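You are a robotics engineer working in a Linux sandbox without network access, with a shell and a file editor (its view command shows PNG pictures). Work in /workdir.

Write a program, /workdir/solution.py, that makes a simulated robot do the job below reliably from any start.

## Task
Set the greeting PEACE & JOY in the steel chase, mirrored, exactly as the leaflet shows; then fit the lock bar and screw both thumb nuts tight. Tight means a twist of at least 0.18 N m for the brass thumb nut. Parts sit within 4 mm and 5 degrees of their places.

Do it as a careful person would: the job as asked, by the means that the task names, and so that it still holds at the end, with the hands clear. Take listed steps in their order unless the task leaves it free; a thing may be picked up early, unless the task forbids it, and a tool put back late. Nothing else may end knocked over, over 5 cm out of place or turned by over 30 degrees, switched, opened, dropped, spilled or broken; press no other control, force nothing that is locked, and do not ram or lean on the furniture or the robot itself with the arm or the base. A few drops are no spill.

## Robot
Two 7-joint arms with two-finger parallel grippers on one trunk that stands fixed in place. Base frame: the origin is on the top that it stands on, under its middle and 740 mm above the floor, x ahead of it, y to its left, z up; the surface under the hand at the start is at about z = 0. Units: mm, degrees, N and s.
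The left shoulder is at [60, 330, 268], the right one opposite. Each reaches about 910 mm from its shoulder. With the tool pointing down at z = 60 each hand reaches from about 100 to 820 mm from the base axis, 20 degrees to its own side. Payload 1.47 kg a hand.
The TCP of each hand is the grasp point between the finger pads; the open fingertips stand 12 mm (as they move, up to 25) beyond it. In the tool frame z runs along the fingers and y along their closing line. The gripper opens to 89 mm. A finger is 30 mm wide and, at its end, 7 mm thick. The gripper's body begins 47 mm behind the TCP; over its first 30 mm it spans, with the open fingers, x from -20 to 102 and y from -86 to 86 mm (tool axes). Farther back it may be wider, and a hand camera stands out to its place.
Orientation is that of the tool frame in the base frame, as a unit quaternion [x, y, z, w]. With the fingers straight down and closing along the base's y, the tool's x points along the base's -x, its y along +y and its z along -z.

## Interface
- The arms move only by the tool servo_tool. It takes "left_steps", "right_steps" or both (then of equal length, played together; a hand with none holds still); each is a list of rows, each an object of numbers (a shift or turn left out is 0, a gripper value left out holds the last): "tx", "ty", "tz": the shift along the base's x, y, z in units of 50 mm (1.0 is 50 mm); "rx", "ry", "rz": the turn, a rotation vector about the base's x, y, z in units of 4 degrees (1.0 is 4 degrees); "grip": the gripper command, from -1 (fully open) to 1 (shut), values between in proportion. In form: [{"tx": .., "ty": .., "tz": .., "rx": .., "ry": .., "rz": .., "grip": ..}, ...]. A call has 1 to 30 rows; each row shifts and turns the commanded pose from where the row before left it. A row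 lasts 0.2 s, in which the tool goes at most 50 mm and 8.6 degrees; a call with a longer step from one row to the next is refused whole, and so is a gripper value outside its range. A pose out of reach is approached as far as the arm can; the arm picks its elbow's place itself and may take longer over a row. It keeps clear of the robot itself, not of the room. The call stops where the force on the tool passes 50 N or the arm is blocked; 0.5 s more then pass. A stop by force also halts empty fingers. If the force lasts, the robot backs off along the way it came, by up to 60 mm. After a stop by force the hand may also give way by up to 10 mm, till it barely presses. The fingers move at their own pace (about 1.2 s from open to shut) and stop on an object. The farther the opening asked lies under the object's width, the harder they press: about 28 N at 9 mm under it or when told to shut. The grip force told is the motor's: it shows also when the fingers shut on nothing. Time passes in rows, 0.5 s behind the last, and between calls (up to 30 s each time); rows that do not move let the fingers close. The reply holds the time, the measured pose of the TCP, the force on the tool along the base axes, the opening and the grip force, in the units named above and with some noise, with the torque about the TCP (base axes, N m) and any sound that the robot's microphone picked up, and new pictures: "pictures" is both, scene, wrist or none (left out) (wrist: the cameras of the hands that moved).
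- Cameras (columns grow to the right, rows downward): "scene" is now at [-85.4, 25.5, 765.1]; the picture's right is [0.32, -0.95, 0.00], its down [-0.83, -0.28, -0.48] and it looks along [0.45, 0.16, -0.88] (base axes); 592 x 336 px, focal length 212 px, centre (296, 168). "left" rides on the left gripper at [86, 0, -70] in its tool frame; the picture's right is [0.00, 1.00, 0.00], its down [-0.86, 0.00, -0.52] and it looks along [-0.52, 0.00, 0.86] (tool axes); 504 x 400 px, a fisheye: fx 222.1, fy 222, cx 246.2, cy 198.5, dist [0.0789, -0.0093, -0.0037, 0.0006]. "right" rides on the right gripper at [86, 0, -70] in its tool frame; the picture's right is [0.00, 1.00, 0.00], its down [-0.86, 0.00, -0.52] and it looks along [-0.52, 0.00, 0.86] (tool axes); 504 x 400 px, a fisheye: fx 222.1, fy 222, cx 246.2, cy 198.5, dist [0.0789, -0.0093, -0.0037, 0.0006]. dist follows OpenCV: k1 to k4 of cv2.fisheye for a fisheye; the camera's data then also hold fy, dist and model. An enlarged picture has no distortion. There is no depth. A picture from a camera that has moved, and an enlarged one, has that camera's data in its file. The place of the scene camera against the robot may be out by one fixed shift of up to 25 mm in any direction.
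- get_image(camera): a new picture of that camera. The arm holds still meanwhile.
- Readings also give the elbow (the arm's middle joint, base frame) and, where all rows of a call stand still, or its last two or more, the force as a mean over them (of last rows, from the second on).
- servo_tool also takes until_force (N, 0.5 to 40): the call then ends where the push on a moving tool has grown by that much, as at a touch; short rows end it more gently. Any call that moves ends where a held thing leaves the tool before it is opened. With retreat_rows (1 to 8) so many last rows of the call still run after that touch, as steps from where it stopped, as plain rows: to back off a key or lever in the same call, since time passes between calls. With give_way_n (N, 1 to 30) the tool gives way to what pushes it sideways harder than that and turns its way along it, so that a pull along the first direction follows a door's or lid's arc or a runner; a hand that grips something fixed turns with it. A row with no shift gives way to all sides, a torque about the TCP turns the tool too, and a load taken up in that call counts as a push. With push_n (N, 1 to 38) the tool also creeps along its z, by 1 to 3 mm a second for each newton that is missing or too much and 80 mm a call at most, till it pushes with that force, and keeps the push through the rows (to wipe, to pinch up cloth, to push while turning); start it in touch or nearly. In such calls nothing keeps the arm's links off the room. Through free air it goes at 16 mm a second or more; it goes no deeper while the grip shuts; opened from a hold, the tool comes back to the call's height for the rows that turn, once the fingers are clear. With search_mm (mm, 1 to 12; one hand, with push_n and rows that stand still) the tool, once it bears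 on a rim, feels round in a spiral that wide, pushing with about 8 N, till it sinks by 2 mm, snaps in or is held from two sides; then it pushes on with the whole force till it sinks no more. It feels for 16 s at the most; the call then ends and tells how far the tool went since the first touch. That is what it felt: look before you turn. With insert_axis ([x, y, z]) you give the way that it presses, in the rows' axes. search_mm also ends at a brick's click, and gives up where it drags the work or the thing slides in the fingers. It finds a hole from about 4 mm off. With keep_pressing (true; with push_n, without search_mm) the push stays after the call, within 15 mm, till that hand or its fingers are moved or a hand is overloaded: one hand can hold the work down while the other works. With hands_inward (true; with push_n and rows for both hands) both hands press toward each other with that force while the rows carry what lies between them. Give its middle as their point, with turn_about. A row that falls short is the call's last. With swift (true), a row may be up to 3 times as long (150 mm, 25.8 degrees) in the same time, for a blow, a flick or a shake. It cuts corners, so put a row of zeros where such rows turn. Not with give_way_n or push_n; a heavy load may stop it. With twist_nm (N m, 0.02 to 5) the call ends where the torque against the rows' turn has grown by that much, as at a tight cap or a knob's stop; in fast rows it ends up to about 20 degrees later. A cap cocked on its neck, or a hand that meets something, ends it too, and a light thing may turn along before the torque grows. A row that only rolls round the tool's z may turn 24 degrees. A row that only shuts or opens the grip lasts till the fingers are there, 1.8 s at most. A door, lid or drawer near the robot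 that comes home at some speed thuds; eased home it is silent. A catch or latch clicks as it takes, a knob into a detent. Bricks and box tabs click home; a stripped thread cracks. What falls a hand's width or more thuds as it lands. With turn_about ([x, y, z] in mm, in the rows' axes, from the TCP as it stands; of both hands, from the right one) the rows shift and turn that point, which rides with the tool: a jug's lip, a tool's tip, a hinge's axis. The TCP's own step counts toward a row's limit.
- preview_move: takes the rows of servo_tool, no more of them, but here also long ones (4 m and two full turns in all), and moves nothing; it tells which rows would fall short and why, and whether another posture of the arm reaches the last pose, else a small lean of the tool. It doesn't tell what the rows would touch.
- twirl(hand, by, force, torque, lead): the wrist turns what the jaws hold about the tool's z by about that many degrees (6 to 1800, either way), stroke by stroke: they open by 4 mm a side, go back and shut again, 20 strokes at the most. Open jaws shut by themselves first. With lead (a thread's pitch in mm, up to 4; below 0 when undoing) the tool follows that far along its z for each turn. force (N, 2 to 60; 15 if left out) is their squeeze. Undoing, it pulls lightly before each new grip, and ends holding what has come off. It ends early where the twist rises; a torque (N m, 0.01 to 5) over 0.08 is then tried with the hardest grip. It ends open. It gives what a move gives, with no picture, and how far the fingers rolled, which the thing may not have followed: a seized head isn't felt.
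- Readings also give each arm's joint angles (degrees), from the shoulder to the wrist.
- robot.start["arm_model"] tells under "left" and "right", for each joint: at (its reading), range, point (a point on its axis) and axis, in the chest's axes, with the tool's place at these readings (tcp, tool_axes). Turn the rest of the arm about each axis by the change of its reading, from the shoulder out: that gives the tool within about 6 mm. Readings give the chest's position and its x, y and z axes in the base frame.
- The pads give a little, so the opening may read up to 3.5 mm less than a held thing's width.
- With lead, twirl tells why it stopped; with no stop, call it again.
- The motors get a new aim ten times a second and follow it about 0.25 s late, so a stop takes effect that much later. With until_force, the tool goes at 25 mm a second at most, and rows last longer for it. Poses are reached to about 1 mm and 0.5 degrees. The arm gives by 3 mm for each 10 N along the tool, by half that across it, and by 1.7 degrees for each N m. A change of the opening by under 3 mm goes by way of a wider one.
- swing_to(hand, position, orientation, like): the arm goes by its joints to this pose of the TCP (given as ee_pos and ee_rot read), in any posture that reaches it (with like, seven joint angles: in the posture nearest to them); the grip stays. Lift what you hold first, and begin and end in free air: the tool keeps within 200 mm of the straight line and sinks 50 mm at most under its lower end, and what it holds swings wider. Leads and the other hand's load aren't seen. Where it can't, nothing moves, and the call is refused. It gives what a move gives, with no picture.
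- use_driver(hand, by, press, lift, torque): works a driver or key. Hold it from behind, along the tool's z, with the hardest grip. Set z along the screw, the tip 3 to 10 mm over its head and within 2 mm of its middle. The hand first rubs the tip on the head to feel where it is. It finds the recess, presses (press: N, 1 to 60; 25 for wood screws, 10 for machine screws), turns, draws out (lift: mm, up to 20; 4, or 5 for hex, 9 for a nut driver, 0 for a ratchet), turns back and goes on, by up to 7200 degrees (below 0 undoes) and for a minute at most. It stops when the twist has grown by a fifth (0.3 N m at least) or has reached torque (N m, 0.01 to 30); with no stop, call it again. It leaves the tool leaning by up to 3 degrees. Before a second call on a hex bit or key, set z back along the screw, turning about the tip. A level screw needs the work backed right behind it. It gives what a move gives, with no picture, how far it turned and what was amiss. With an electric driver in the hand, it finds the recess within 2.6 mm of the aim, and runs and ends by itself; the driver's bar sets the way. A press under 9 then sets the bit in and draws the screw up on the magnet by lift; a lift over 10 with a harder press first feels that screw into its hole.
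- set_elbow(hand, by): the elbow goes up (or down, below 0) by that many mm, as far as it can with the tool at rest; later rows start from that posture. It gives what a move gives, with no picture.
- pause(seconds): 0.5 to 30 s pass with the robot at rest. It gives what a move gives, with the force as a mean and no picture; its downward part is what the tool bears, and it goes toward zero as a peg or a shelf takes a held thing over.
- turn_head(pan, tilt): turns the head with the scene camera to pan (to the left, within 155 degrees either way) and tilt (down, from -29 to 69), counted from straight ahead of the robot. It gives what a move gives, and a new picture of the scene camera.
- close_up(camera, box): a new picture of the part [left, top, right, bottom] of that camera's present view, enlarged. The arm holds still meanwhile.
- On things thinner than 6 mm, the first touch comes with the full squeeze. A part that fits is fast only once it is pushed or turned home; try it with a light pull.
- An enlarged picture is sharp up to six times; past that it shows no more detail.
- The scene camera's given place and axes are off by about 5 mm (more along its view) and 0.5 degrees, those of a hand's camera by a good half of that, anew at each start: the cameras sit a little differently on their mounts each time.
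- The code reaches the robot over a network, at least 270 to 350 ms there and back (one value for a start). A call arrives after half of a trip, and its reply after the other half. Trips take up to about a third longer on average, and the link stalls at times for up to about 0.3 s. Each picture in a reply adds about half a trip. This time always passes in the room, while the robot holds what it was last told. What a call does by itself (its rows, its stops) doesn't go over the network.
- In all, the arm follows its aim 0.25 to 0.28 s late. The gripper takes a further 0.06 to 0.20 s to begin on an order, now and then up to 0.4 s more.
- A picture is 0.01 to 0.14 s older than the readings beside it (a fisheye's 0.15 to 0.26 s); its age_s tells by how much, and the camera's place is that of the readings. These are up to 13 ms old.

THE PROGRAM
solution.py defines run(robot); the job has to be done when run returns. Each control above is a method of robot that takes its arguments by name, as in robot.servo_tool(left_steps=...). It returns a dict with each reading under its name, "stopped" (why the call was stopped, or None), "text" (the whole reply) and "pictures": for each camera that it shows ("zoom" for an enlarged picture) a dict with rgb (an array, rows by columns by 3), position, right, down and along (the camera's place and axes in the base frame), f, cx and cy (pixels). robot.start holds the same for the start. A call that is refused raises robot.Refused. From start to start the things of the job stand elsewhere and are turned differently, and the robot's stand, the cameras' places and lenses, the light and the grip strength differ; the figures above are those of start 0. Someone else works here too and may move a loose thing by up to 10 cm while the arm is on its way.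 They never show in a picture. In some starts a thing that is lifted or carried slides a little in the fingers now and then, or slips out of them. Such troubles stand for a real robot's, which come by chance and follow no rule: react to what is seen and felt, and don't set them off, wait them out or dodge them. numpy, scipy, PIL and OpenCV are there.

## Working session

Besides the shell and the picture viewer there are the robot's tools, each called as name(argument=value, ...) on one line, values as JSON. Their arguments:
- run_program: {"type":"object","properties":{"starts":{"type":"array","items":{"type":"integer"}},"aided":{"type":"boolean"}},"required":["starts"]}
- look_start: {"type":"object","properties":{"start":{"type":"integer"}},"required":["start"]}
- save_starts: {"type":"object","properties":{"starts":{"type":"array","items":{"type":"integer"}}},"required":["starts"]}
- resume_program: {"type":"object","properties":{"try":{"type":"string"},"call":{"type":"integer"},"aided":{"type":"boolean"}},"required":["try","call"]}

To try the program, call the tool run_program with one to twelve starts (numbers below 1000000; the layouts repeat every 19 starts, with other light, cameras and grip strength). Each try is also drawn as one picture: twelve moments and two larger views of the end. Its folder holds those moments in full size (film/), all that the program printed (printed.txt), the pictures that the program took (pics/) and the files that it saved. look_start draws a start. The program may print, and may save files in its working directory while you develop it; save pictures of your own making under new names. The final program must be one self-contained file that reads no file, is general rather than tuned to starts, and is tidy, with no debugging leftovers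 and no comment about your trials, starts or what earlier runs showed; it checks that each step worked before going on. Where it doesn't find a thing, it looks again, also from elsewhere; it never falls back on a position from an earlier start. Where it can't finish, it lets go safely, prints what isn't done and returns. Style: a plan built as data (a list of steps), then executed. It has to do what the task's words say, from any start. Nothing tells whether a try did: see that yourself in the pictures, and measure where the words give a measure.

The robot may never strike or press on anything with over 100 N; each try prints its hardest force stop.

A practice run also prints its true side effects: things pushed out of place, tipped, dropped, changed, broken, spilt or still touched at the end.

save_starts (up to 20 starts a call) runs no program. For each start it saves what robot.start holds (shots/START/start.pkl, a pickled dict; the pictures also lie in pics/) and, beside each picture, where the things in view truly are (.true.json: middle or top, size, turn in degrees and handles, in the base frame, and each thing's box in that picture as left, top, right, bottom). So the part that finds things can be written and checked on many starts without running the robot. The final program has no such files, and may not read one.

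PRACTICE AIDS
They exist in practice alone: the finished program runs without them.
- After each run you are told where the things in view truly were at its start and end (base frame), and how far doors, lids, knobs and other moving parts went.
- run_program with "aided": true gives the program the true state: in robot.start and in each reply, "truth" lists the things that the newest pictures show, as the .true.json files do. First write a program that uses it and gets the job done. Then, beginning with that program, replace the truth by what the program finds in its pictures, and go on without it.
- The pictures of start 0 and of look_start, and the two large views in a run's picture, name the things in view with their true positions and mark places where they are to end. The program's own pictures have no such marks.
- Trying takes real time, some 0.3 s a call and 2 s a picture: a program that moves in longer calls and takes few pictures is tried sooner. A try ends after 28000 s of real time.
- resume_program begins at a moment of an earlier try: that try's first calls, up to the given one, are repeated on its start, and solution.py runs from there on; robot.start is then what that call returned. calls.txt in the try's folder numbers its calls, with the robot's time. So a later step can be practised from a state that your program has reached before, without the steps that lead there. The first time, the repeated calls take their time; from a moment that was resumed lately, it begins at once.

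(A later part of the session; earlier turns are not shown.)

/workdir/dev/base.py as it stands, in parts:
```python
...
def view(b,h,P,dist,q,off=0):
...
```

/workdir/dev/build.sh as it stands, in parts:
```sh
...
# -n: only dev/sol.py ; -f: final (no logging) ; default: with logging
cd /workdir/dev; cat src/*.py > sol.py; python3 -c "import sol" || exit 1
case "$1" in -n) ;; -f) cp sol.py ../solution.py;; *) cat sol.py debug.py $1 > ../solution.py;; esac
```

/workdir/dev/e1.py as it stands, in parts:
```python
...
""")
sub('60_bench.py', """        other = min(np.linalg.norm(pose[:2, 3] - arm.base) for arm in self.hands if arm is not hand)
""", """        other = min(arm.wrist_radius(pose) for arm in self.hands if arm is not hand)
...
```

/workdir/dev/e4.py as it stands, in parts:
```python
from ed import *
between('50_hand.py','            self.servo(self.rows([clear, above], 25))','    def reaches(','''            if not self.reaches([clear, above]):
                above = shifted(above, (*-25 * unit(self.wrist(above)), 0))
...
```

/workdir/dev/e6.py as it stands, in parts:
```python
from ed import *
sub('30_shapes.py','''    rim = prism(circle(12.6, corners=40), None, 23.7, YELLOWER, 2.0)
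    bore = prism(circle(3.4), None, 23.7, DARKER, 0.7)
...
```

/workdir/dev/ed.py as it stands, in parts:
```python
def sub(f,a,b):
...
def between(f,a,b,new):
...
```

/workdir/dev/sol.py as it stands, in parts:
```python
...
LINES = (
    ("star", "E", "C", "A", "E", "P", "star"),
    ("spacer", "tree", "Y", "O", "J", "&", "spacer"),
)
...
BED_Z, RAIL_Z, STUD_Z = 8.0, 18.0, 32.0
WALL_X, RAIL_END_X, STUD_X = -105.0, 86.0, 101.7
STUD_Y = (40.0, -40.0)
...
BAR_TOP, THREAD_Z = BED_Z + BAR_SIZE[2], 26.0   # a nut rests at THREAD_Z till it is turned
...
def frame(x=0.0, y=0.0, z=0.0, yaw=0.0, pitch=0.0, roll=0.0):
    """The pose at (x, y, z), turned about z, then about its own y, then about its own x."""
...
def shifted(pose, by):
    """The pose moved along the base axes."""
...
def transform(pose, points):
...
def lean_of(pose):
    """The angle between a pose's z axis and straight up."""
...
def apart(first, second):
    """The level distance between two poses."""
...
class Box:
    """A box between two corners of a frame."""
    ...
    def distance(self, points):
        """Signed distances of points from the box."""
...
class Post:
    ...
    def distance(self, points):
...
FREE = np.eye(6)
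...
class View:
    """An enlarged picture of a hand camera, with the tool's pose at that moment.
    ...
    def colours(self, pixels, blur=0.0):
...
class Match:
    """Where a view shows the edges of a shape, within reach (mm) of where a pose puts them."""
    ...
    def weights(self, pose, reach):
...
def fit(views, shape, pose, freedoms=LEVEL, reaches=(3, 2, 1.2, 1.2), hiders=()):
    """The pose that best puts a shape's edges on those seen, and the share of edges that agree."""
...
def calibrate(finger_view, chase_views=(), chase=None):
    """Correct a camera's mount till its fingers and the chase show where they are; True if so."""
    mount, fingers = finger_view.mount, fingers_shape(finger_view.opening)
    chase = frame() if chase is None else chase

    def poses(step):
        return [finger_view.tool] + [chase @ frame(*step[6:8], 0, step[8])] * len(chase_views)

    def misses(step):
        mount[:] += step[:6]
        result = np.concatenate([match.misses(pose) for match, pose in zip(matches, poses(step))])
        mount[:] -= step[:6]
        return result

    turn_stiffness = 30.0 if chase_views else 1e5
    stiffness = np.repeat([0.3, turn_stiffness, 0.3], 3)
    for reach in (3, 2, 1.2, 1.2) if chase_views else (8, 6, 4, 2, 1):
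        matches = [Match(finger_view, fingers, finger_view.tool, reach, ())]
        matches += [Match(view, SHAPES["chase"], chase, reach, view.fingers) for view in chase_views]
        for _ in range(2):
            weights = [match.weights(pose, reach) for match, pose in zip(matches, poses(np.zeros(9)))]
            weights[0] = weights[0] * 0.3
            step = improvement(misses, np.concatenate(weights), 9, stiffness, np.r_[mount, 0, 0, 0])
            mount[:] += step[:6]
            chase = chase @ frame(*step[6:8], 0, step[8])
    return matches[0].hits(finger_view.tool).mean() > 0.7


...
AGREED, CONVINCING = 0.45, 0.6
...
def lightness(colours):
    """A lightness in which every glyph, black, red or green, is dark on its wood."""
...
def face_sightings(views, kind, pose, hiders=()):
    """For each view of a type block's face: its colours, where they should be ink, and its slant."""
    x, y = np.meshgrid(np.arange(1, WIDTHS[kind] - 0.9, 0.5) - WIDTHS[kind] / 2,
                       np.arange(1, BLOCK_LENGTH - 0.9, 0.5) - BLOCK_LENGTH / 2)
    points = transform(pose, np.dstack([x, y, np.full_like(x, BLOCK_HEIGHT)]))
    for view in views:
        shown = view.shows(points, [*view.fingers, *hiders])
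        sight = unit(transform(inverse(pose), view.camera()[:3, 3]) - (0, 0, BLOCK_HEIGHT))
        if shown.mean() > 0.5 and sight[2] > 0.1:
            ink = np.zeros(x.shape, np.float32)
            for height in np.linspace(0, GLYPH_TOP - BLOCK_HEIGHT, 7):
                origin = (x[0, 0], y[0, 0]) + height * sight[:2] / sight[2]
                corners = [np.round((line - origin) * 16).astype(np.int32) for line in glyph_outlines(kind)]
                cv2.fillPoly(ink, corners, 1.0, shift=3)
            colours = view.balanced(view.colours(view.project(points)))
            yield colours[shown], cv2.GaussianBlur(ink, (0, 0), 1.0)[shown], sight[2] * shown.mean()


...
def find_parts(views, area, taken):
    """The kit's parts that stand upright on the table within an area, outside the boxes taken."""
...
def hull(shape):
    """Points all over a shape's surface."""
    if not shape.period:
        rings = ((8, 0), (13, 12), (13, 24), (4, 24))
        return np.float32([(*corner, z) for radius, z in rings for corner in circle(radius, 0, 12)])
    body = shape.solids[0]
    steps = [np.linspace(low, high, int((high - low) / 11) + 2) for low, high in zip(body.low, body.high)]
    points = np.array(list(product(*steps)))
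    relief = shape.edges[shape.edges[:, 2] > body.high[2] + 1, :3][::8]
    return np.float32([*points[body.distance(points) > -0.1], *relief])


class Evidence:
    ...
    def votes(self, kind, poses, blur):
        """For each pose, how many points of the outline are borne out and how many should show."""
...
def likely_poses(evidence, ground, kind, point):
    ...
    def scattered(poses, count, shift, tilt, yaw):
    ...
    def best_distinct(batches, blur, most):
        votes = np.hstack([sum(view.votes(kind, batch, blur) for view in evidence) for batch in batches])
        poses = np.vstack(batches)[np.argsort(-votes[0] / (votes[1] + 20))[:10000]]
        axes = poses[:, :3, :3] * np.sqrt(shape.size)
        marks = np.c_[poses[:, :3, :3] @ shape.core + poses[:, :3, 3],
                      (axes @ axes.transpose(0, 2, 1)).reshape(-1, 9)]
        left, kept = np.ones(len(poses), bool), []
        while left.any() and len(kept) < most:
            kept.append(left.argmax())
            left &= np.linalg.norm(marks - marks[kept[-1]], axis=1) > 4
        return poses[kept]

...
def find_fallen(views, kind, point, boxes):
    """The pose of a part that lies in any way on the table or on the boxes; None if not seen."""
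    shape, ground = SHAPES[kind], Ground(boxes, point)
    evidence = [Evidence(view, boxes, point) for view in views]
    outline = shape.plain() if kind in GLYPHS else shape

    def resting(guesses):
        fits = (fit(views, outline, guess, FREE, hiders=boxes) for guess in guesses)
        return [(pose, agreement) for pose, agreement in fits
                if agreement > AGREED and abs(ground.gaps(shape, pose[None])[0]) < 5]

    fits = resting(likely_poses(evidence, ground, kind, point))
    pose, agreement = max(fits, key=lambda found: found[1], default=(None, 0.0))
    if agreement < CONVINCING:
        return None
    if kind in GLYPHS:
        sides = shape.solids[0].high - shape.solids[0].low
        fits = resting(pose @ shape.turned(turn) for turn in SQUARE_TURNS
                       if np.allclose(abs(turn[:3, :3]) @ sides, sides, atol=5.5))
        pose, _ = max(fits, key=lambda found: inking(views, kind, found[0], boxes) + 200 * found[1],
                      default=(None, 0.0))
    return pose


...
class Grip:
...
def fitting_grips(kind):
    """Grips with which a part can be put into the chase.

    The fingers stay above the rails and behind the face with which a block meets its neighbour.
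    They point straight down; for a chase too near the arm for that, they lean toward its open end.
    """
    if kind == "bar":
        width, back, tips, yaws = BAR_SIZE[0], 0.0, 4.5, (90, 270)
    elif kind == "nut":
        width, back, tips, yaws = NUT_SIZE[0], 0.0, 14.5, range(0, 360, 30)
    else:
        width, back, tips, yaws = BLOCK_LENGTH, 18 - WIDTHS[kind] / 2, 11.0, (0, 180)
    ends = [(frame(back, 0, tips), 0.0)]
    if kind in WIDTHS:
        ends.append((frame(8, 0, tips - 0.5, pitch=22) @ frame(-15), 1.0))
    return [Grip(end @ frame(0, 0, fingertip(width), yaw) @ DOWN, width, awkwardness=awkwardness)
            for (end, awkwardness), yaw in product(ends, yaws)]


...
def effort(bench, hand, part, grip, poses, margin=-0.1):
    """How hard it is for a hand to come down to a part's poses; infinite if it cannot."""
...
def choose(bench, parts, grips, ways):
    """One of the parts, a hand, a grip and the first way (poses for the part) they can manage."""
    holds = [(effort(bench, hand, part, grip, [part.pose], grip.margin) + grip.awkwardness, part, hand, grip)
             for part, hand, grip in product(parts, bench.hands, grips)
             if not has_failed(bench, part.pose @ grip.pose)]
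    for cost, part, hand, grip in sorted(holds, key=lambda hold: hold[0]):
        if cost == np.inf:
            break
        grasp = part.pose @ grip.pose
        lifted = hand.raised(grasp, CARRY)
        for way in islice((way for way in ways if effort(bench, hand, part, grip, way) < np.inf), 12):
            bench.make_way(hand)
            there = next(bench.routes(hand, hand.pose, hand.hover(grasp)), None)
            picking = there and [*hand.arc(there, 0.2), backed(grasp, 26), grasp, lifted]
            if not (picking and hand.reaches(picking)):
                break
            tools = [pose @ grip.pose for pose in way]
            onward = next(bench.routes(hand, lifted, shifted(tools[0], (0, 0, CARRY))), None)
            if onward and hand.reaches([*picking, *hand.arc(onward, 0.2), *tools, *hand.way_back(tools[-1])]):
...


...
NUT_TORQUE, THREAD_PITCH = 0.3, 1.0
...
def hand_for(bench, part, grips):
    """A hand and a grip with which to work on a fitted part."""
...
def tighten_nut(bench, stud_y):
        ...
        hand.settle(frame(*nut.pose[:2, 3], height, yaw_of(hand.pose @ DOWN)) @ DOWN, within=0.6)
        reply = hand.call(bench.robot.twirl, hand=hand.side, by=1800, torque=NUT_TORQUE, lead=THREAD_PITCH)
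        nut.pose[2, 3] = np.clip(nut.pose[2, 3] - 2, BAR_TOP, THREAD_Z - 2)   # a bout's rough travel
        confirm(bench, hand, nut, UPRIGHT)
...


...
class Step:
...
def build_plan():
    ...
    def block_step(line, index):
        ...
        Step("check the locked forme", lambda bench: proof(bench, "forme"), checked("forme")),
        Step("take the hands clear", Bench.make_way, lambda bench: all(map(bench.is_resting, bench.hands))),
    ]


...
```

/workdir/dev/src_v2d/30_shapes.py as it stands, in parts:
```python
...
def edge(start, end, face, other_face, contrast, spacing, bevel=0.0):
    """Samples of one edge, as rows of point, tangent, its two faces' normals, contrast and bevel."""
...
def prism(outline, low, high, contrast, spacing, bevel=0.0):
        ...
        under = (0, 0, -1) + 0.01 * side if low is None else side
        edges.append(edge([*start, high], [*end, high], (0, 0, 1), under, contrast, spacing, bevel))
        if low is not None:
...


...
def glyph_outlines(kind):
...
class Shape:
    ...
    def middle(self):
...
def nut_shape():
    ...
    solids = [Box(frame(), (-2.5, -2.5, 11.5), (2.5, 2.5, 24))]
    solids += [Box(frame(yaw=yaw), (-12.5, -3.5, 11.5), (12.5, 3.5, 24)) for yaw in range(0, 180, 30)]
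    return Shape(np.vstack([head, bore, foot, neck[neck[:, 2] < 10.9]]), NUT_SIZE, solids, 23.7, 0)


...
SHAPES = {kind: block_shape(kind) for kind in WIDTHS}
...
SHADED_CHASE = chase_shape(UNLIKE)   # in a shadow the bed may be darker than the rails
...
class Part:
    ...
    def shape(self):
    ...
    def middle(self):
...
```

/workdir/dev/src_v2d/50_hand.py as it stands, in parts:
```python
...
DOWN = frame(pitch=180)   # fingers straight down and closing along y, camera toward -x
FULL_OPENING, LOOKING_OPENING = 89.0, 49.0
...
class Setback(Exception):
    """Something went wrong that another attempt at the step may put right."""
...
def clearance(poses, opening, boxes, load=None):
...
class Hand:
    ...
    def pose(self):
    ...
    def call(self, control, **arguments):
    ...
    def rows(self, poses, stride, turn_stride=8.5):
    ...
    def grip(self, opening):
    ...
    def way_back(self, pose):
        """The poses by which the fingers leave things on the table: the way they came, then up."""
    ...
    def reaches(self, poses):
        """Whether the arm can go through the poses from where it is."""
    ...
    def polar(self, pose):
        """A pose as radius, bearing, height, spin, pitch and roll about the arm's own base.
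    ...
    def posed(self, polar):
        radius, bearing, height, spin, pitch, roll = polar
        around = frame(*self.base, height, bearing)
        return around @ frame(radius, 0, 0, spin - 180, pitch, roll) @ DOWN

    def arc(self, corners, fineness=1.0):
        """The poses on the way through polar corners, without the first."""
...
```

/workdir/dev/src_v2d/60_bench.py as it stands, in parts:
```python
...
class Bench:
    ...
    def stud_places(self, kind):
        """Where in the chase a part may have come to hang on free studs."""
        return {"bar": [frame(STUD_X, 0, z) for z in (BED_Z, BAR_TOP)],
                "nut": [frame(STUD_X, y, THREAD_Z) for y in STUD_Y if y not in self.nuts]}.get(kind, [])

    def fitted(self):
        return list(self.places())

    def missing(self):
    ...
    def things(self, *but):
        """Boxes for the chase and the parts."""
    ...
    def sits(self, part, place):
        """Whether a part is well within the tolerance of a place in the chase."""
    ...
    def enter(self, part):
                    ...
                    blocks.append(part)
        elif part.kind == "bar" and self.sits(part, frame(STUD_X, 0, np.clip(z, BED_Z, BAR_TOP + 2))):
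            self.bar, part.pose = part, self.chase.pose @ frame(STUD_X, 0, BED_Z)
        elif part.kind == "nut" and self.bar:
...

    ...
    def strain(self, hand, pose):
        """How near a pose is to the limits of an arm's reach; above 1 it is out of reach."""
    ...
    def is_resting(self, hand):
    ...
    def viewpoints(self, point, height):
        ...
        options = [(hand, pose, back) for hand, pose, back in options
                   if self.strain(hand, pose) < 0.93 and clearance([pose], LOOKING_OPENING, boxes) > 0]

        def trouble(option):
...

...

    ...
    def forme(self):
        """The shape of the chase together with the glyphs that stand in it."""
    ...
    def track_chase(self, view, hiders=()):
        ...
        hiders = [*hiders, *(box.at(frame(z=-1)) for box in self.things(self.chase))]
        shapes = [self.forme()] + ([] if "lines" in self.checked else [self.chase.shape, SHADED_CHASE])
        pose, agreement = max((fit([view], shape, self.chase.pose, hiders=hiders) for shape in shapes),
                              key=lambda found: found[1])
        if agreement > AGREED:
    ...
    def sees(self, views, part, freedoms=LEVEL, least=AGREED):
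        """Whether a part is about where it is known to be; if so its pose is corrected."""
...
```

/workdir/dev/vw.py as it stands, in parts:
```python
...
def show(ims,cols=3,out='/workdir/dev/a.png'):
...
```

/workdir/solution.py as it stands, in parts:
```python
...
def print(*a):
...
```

```bash
cd /workdir/dev; cat > t9.py <<'EOF'
import glob,ast
R={
('30',13):'"""Samples of an edge: rows of point, tangent, its two faces\' normals, contrast and bevel."""',
('30',31):'edges += [edge([*start, low], [*end, low], (0, 0, -1), side, contrast, spacing, bevel)]',
('30',33):'edges += [edge([*start, low], [*start, high], side, before, contrast, spacing, bevel)]',
('30',130):'solids += [Box(frame(yaw=yaw), (-12.5, -3.5, 11.5), (12.5, 3.5, 24))\n           for yaw in range(0, 180, 30)]',
('30',185):'"""Of the poses in which the part looks the same, take the one nearest to a pose."""',
('40',71):'lost_in_shadow = ~contrast.any(1) & (transform(pose, points)[:, 2] <= 7)\nshown &= ~lost_in_shadow',
('40',185):'matches += [Match(view, SHAPES["chase"], chase, reach, view.fingers)\n            for view in chase_views]',
('40',187):'weights = [match.weights(pose, reach)\n           for match, pose in zip(matches, poses(np.zeros(9)))]',
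('45',76):'warmth = (colours[..., 0] - colours[..., 2]) / colours.sum(axis=2)\nreturn np.dstack([lightness(colours), warmth])',
('45',131):'"""For each view of a block\'s face: its colours, where they should be ink, and its slant."""',
('45',142):'corners = [np.round((line - origin) * 16).astype(np.int32)\n           for line in glyph_outlines(kind)]',
('47',32):'steps = [np.linspace(low, high, int((high - low) / 11) + 2)\n         for low, high in zip(body.low, body.high)]',
('47',44):'pixels = np.dstack([columns, rows])\nrays = np.dstack([(pixels - view.centre) / view.focal, np.ones(rows.shape)])',
('47',99):'turned = Rotation.from_rotvec(turns, degrees=True).as_matrix()\nposes[:, :3, :3] = turned @ poses[:, :3, :3]',
('47',100):'cores += shift * random.normal(size=(count, 3))\nposes[:, :3, 3] = cores - poses[:, :3, :3] @ shape.core',
('47',105):'votes = np.hstack([sum(view.votes(kind, batch, blur) for view in evidence)\n                   for batch in batches])',
('47',119):'drawn = [scattered(poses, 20000, *scatter) for _ in range(batches)]\nposes = best_distinct(drawn, blur, most)',
('50',225):'tool = shifted(tool, np.median(self.offsets, axis=0))\nreturn View(picture, tool, self.opening, self.mount)',
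('60',44):'"""Boxes for the unknown ground on both sides of the kit and for the leaflet\'s easel."""',
('60',64):'"nut": [frame(STUD_X, y, THREAD_Z) for y in STUD_Y if y not in self.nuts],\n}.get(kind, [])',
('60',94):'return (apart(error, frame()) < 3.0 and abs(error[2, 3]) < 4.5\n        and abs(turn) < 3.5 and lean_of(error) < 5)',
('60',116):'elif part.kind == "nut" and 45 < lean_of(part.pose) < 135:   # it is round: take y as level',
('60',147):'detours = product((0, 40, 130), (None, 380, 290, 230), leans, range(3))\nfor rise, radius, lean, turn in detours:',
('60',192):'if self.strain(hand, pose) < 0.93\nand clearance([pose], LOOKING_OPENING, boxes) > 0]',
('60',196):'spin = abs(hand.polar(pose) - hand.polar(hand.pose))[3]\nreturn 3 * back + spin + 350 * self.is_resting(hand)',
('60',246):'"""Enter the parts that stand in an area; returns the known ones that fail to show."""',
('60',267):'y = part.middle[1]\nself.span = min(self.span[0], y - right), max(self.span[1], y + left)',
('60',274):'standing = find_parts(wide, area, self.things())\npoints = [part.middle for part in standing if part.kind == lost.kind]',
('60',287):'guesses = [lost]\nguesses += [Part(lost.kind, self.chase.pose @ at) for at in self.stud_places(lost.kind)]',
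('60',288):'seen = (guess.pose for guess in guesses if self.sees(views, guess, FREE, CONVINCING))\npose = next(seen, None)',
('60',290):'near = [box for box in self.things() if box.distance(point) < 150]\npose = find_fallen(views, lost.kind, point, near)',
('60',306):'shapes = [self.forme()]\nif "lines" not in self.checked:\n    shapes += [self.chase.shape, SHADED_CHASE]',
('60',307):'fits = (fit([view], shape, self.chase.pose, hiders=hiders) for shape in shapes)\npose, agreement = max(fits,',
('70',53):'backs = (0, 4, -4) + ((8, -8, 12, -12, 16, -16) if shape.period else (7.5, -7.5, 10.5, -10.5))',
('70',50):'"""For each lean of the hand, its best grip to take a part as it lies into a stance."""',
('70',99):'holds = [(effort(bench, hand, part, grip, [part.pose], grip.margin) + grip.awkwardness,\n          part, hand, grip)',
('70',107):'within_reach = (way for way in ways if effort(bench, hand, part, grip, way) < np.inf)\nfor way in islice(within_reach, 12):',
('70',115):'placing = onward and [*hand.arc(onward, 0.2), *tools, *hand.way_back(tools[-1])]\nif placing and hand.reaches(picking + placing):',
('80',34):'missing = bench.missing() if "chase" in bench.checked else ["chase"]\nraise Setback("not found: " + ", ".join(missing))',
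('80',43):'"""Stand a fallen part upright, or put it where it can be turned up; then look anew."""',
('80',48):'grips = grips if lean_of(stance) > 45 else fitting_grips(part.kind)\nholds = list(product(bench.hands, grips))',
('80',134):'pokes = [Grip(frame(5, 0, tips, yaw) @ DOWN, 0, 0) for yaw in (90, 270)]\nhand, grip = hand_for(bench, bar, pokes)',
('80',164):'reply = hand.call(bench.robot.twirl, hand=hand.side, by=1800, torque=NUT_TORQUE,\n                  lead=THREAD_PITCH)',
('80',165):'nut.pose[2, 3] = np.clip(nut.pose[2, 3] - 2, BAR_TOP, THREAD_Z - 2)   # about one bout down',
('80',222):'*(block_step(line, index) for line in (0, 1) for index in range(len(LINES[line]))),',
('80',229):'Step("take the hands clear", Bench.make_way,\n     lambda bench: all(map(bench.is_resting, bench.hands))),',
}
for f in glob.glob('src/*.py'):
    L=open(f).read().split('\n')
    for (k,n),new in R.items():
        if f[4:6]==k:
            assert len(L[n-1])>100; ind=L[n-1][:len(L[n-1])-len(L[n-1].lstrip())]
            L[n-1]='\n'.join(ind+x for x in new.split('\n'))
    open(f,'w').write('\n'.join(L))
from ed import *
sub('30_shapes.py','edges.append(edge([*start, high], [*end, high], (0, 0, 1), under, contrast, spacing, bevel))','edges += [edge([*start, high], [*end, high], (0, 0, 1), under, contrast, spacing, bevel)]')
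sub('60_bench.py','max(fits,\n                              key','max(fits, key')
sub('60_bench.py','''elif part.kind == "bar" and self.sits(part, frame(STUD_X, 0, np.clip(z, BED_Z, BAR_TOP + 2))):
            self.bar''','''elif part.kind == "bar":
            if self.sits(part, frame(STUD_X, 0, np.clip(z, BED_Z, BAR_TOP + 2))):
                self.bar''')
between('60_bench.py','        return {"bar": [frame','    def fitted','''        if kind == "nut":
            return [frame(STUD_X, y, THREAD_Z) for y in STUD_Y if y not in self.nuts]
        return [frame(STUD_X, 0, z) for z in (BED_Z, BAR_TOP) if kind == "bar"]

''')
sub('50_hand.py','''        around = frame(*self.base, height, bearing)
        return around @ frame''','''        facing = frame(*self.base, height, bearing)
        return facing @ frame''')
EOF
python3 t9.py; ./build.sh -f; awk 'length>100' sol.py; wc -l ../solution.py; grep -n "open(\|truth\|pickle\|import " ../solution.py | head; grep -c -P '\s$' ../solution.py; python3 - <<'EOF'
import re
s=open('/workdir/solution.py').read(); print(len(re.findall(r'\n{4,}',s)))
EOF
cp -r src src_v3
```

```text
2154 ../solution.py
7:from collections import Counter, deque
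8:from dataclasses import dataclass, replace
9:from functools import lru_cache
10:from itertools import islice, product
11:from typing import Callable
13:import cv2
14:import numpy as np
15:from scipy.ndimage import gaussian_filter1d
16:from scipy.spatial.transform import Rotation
0
0
```

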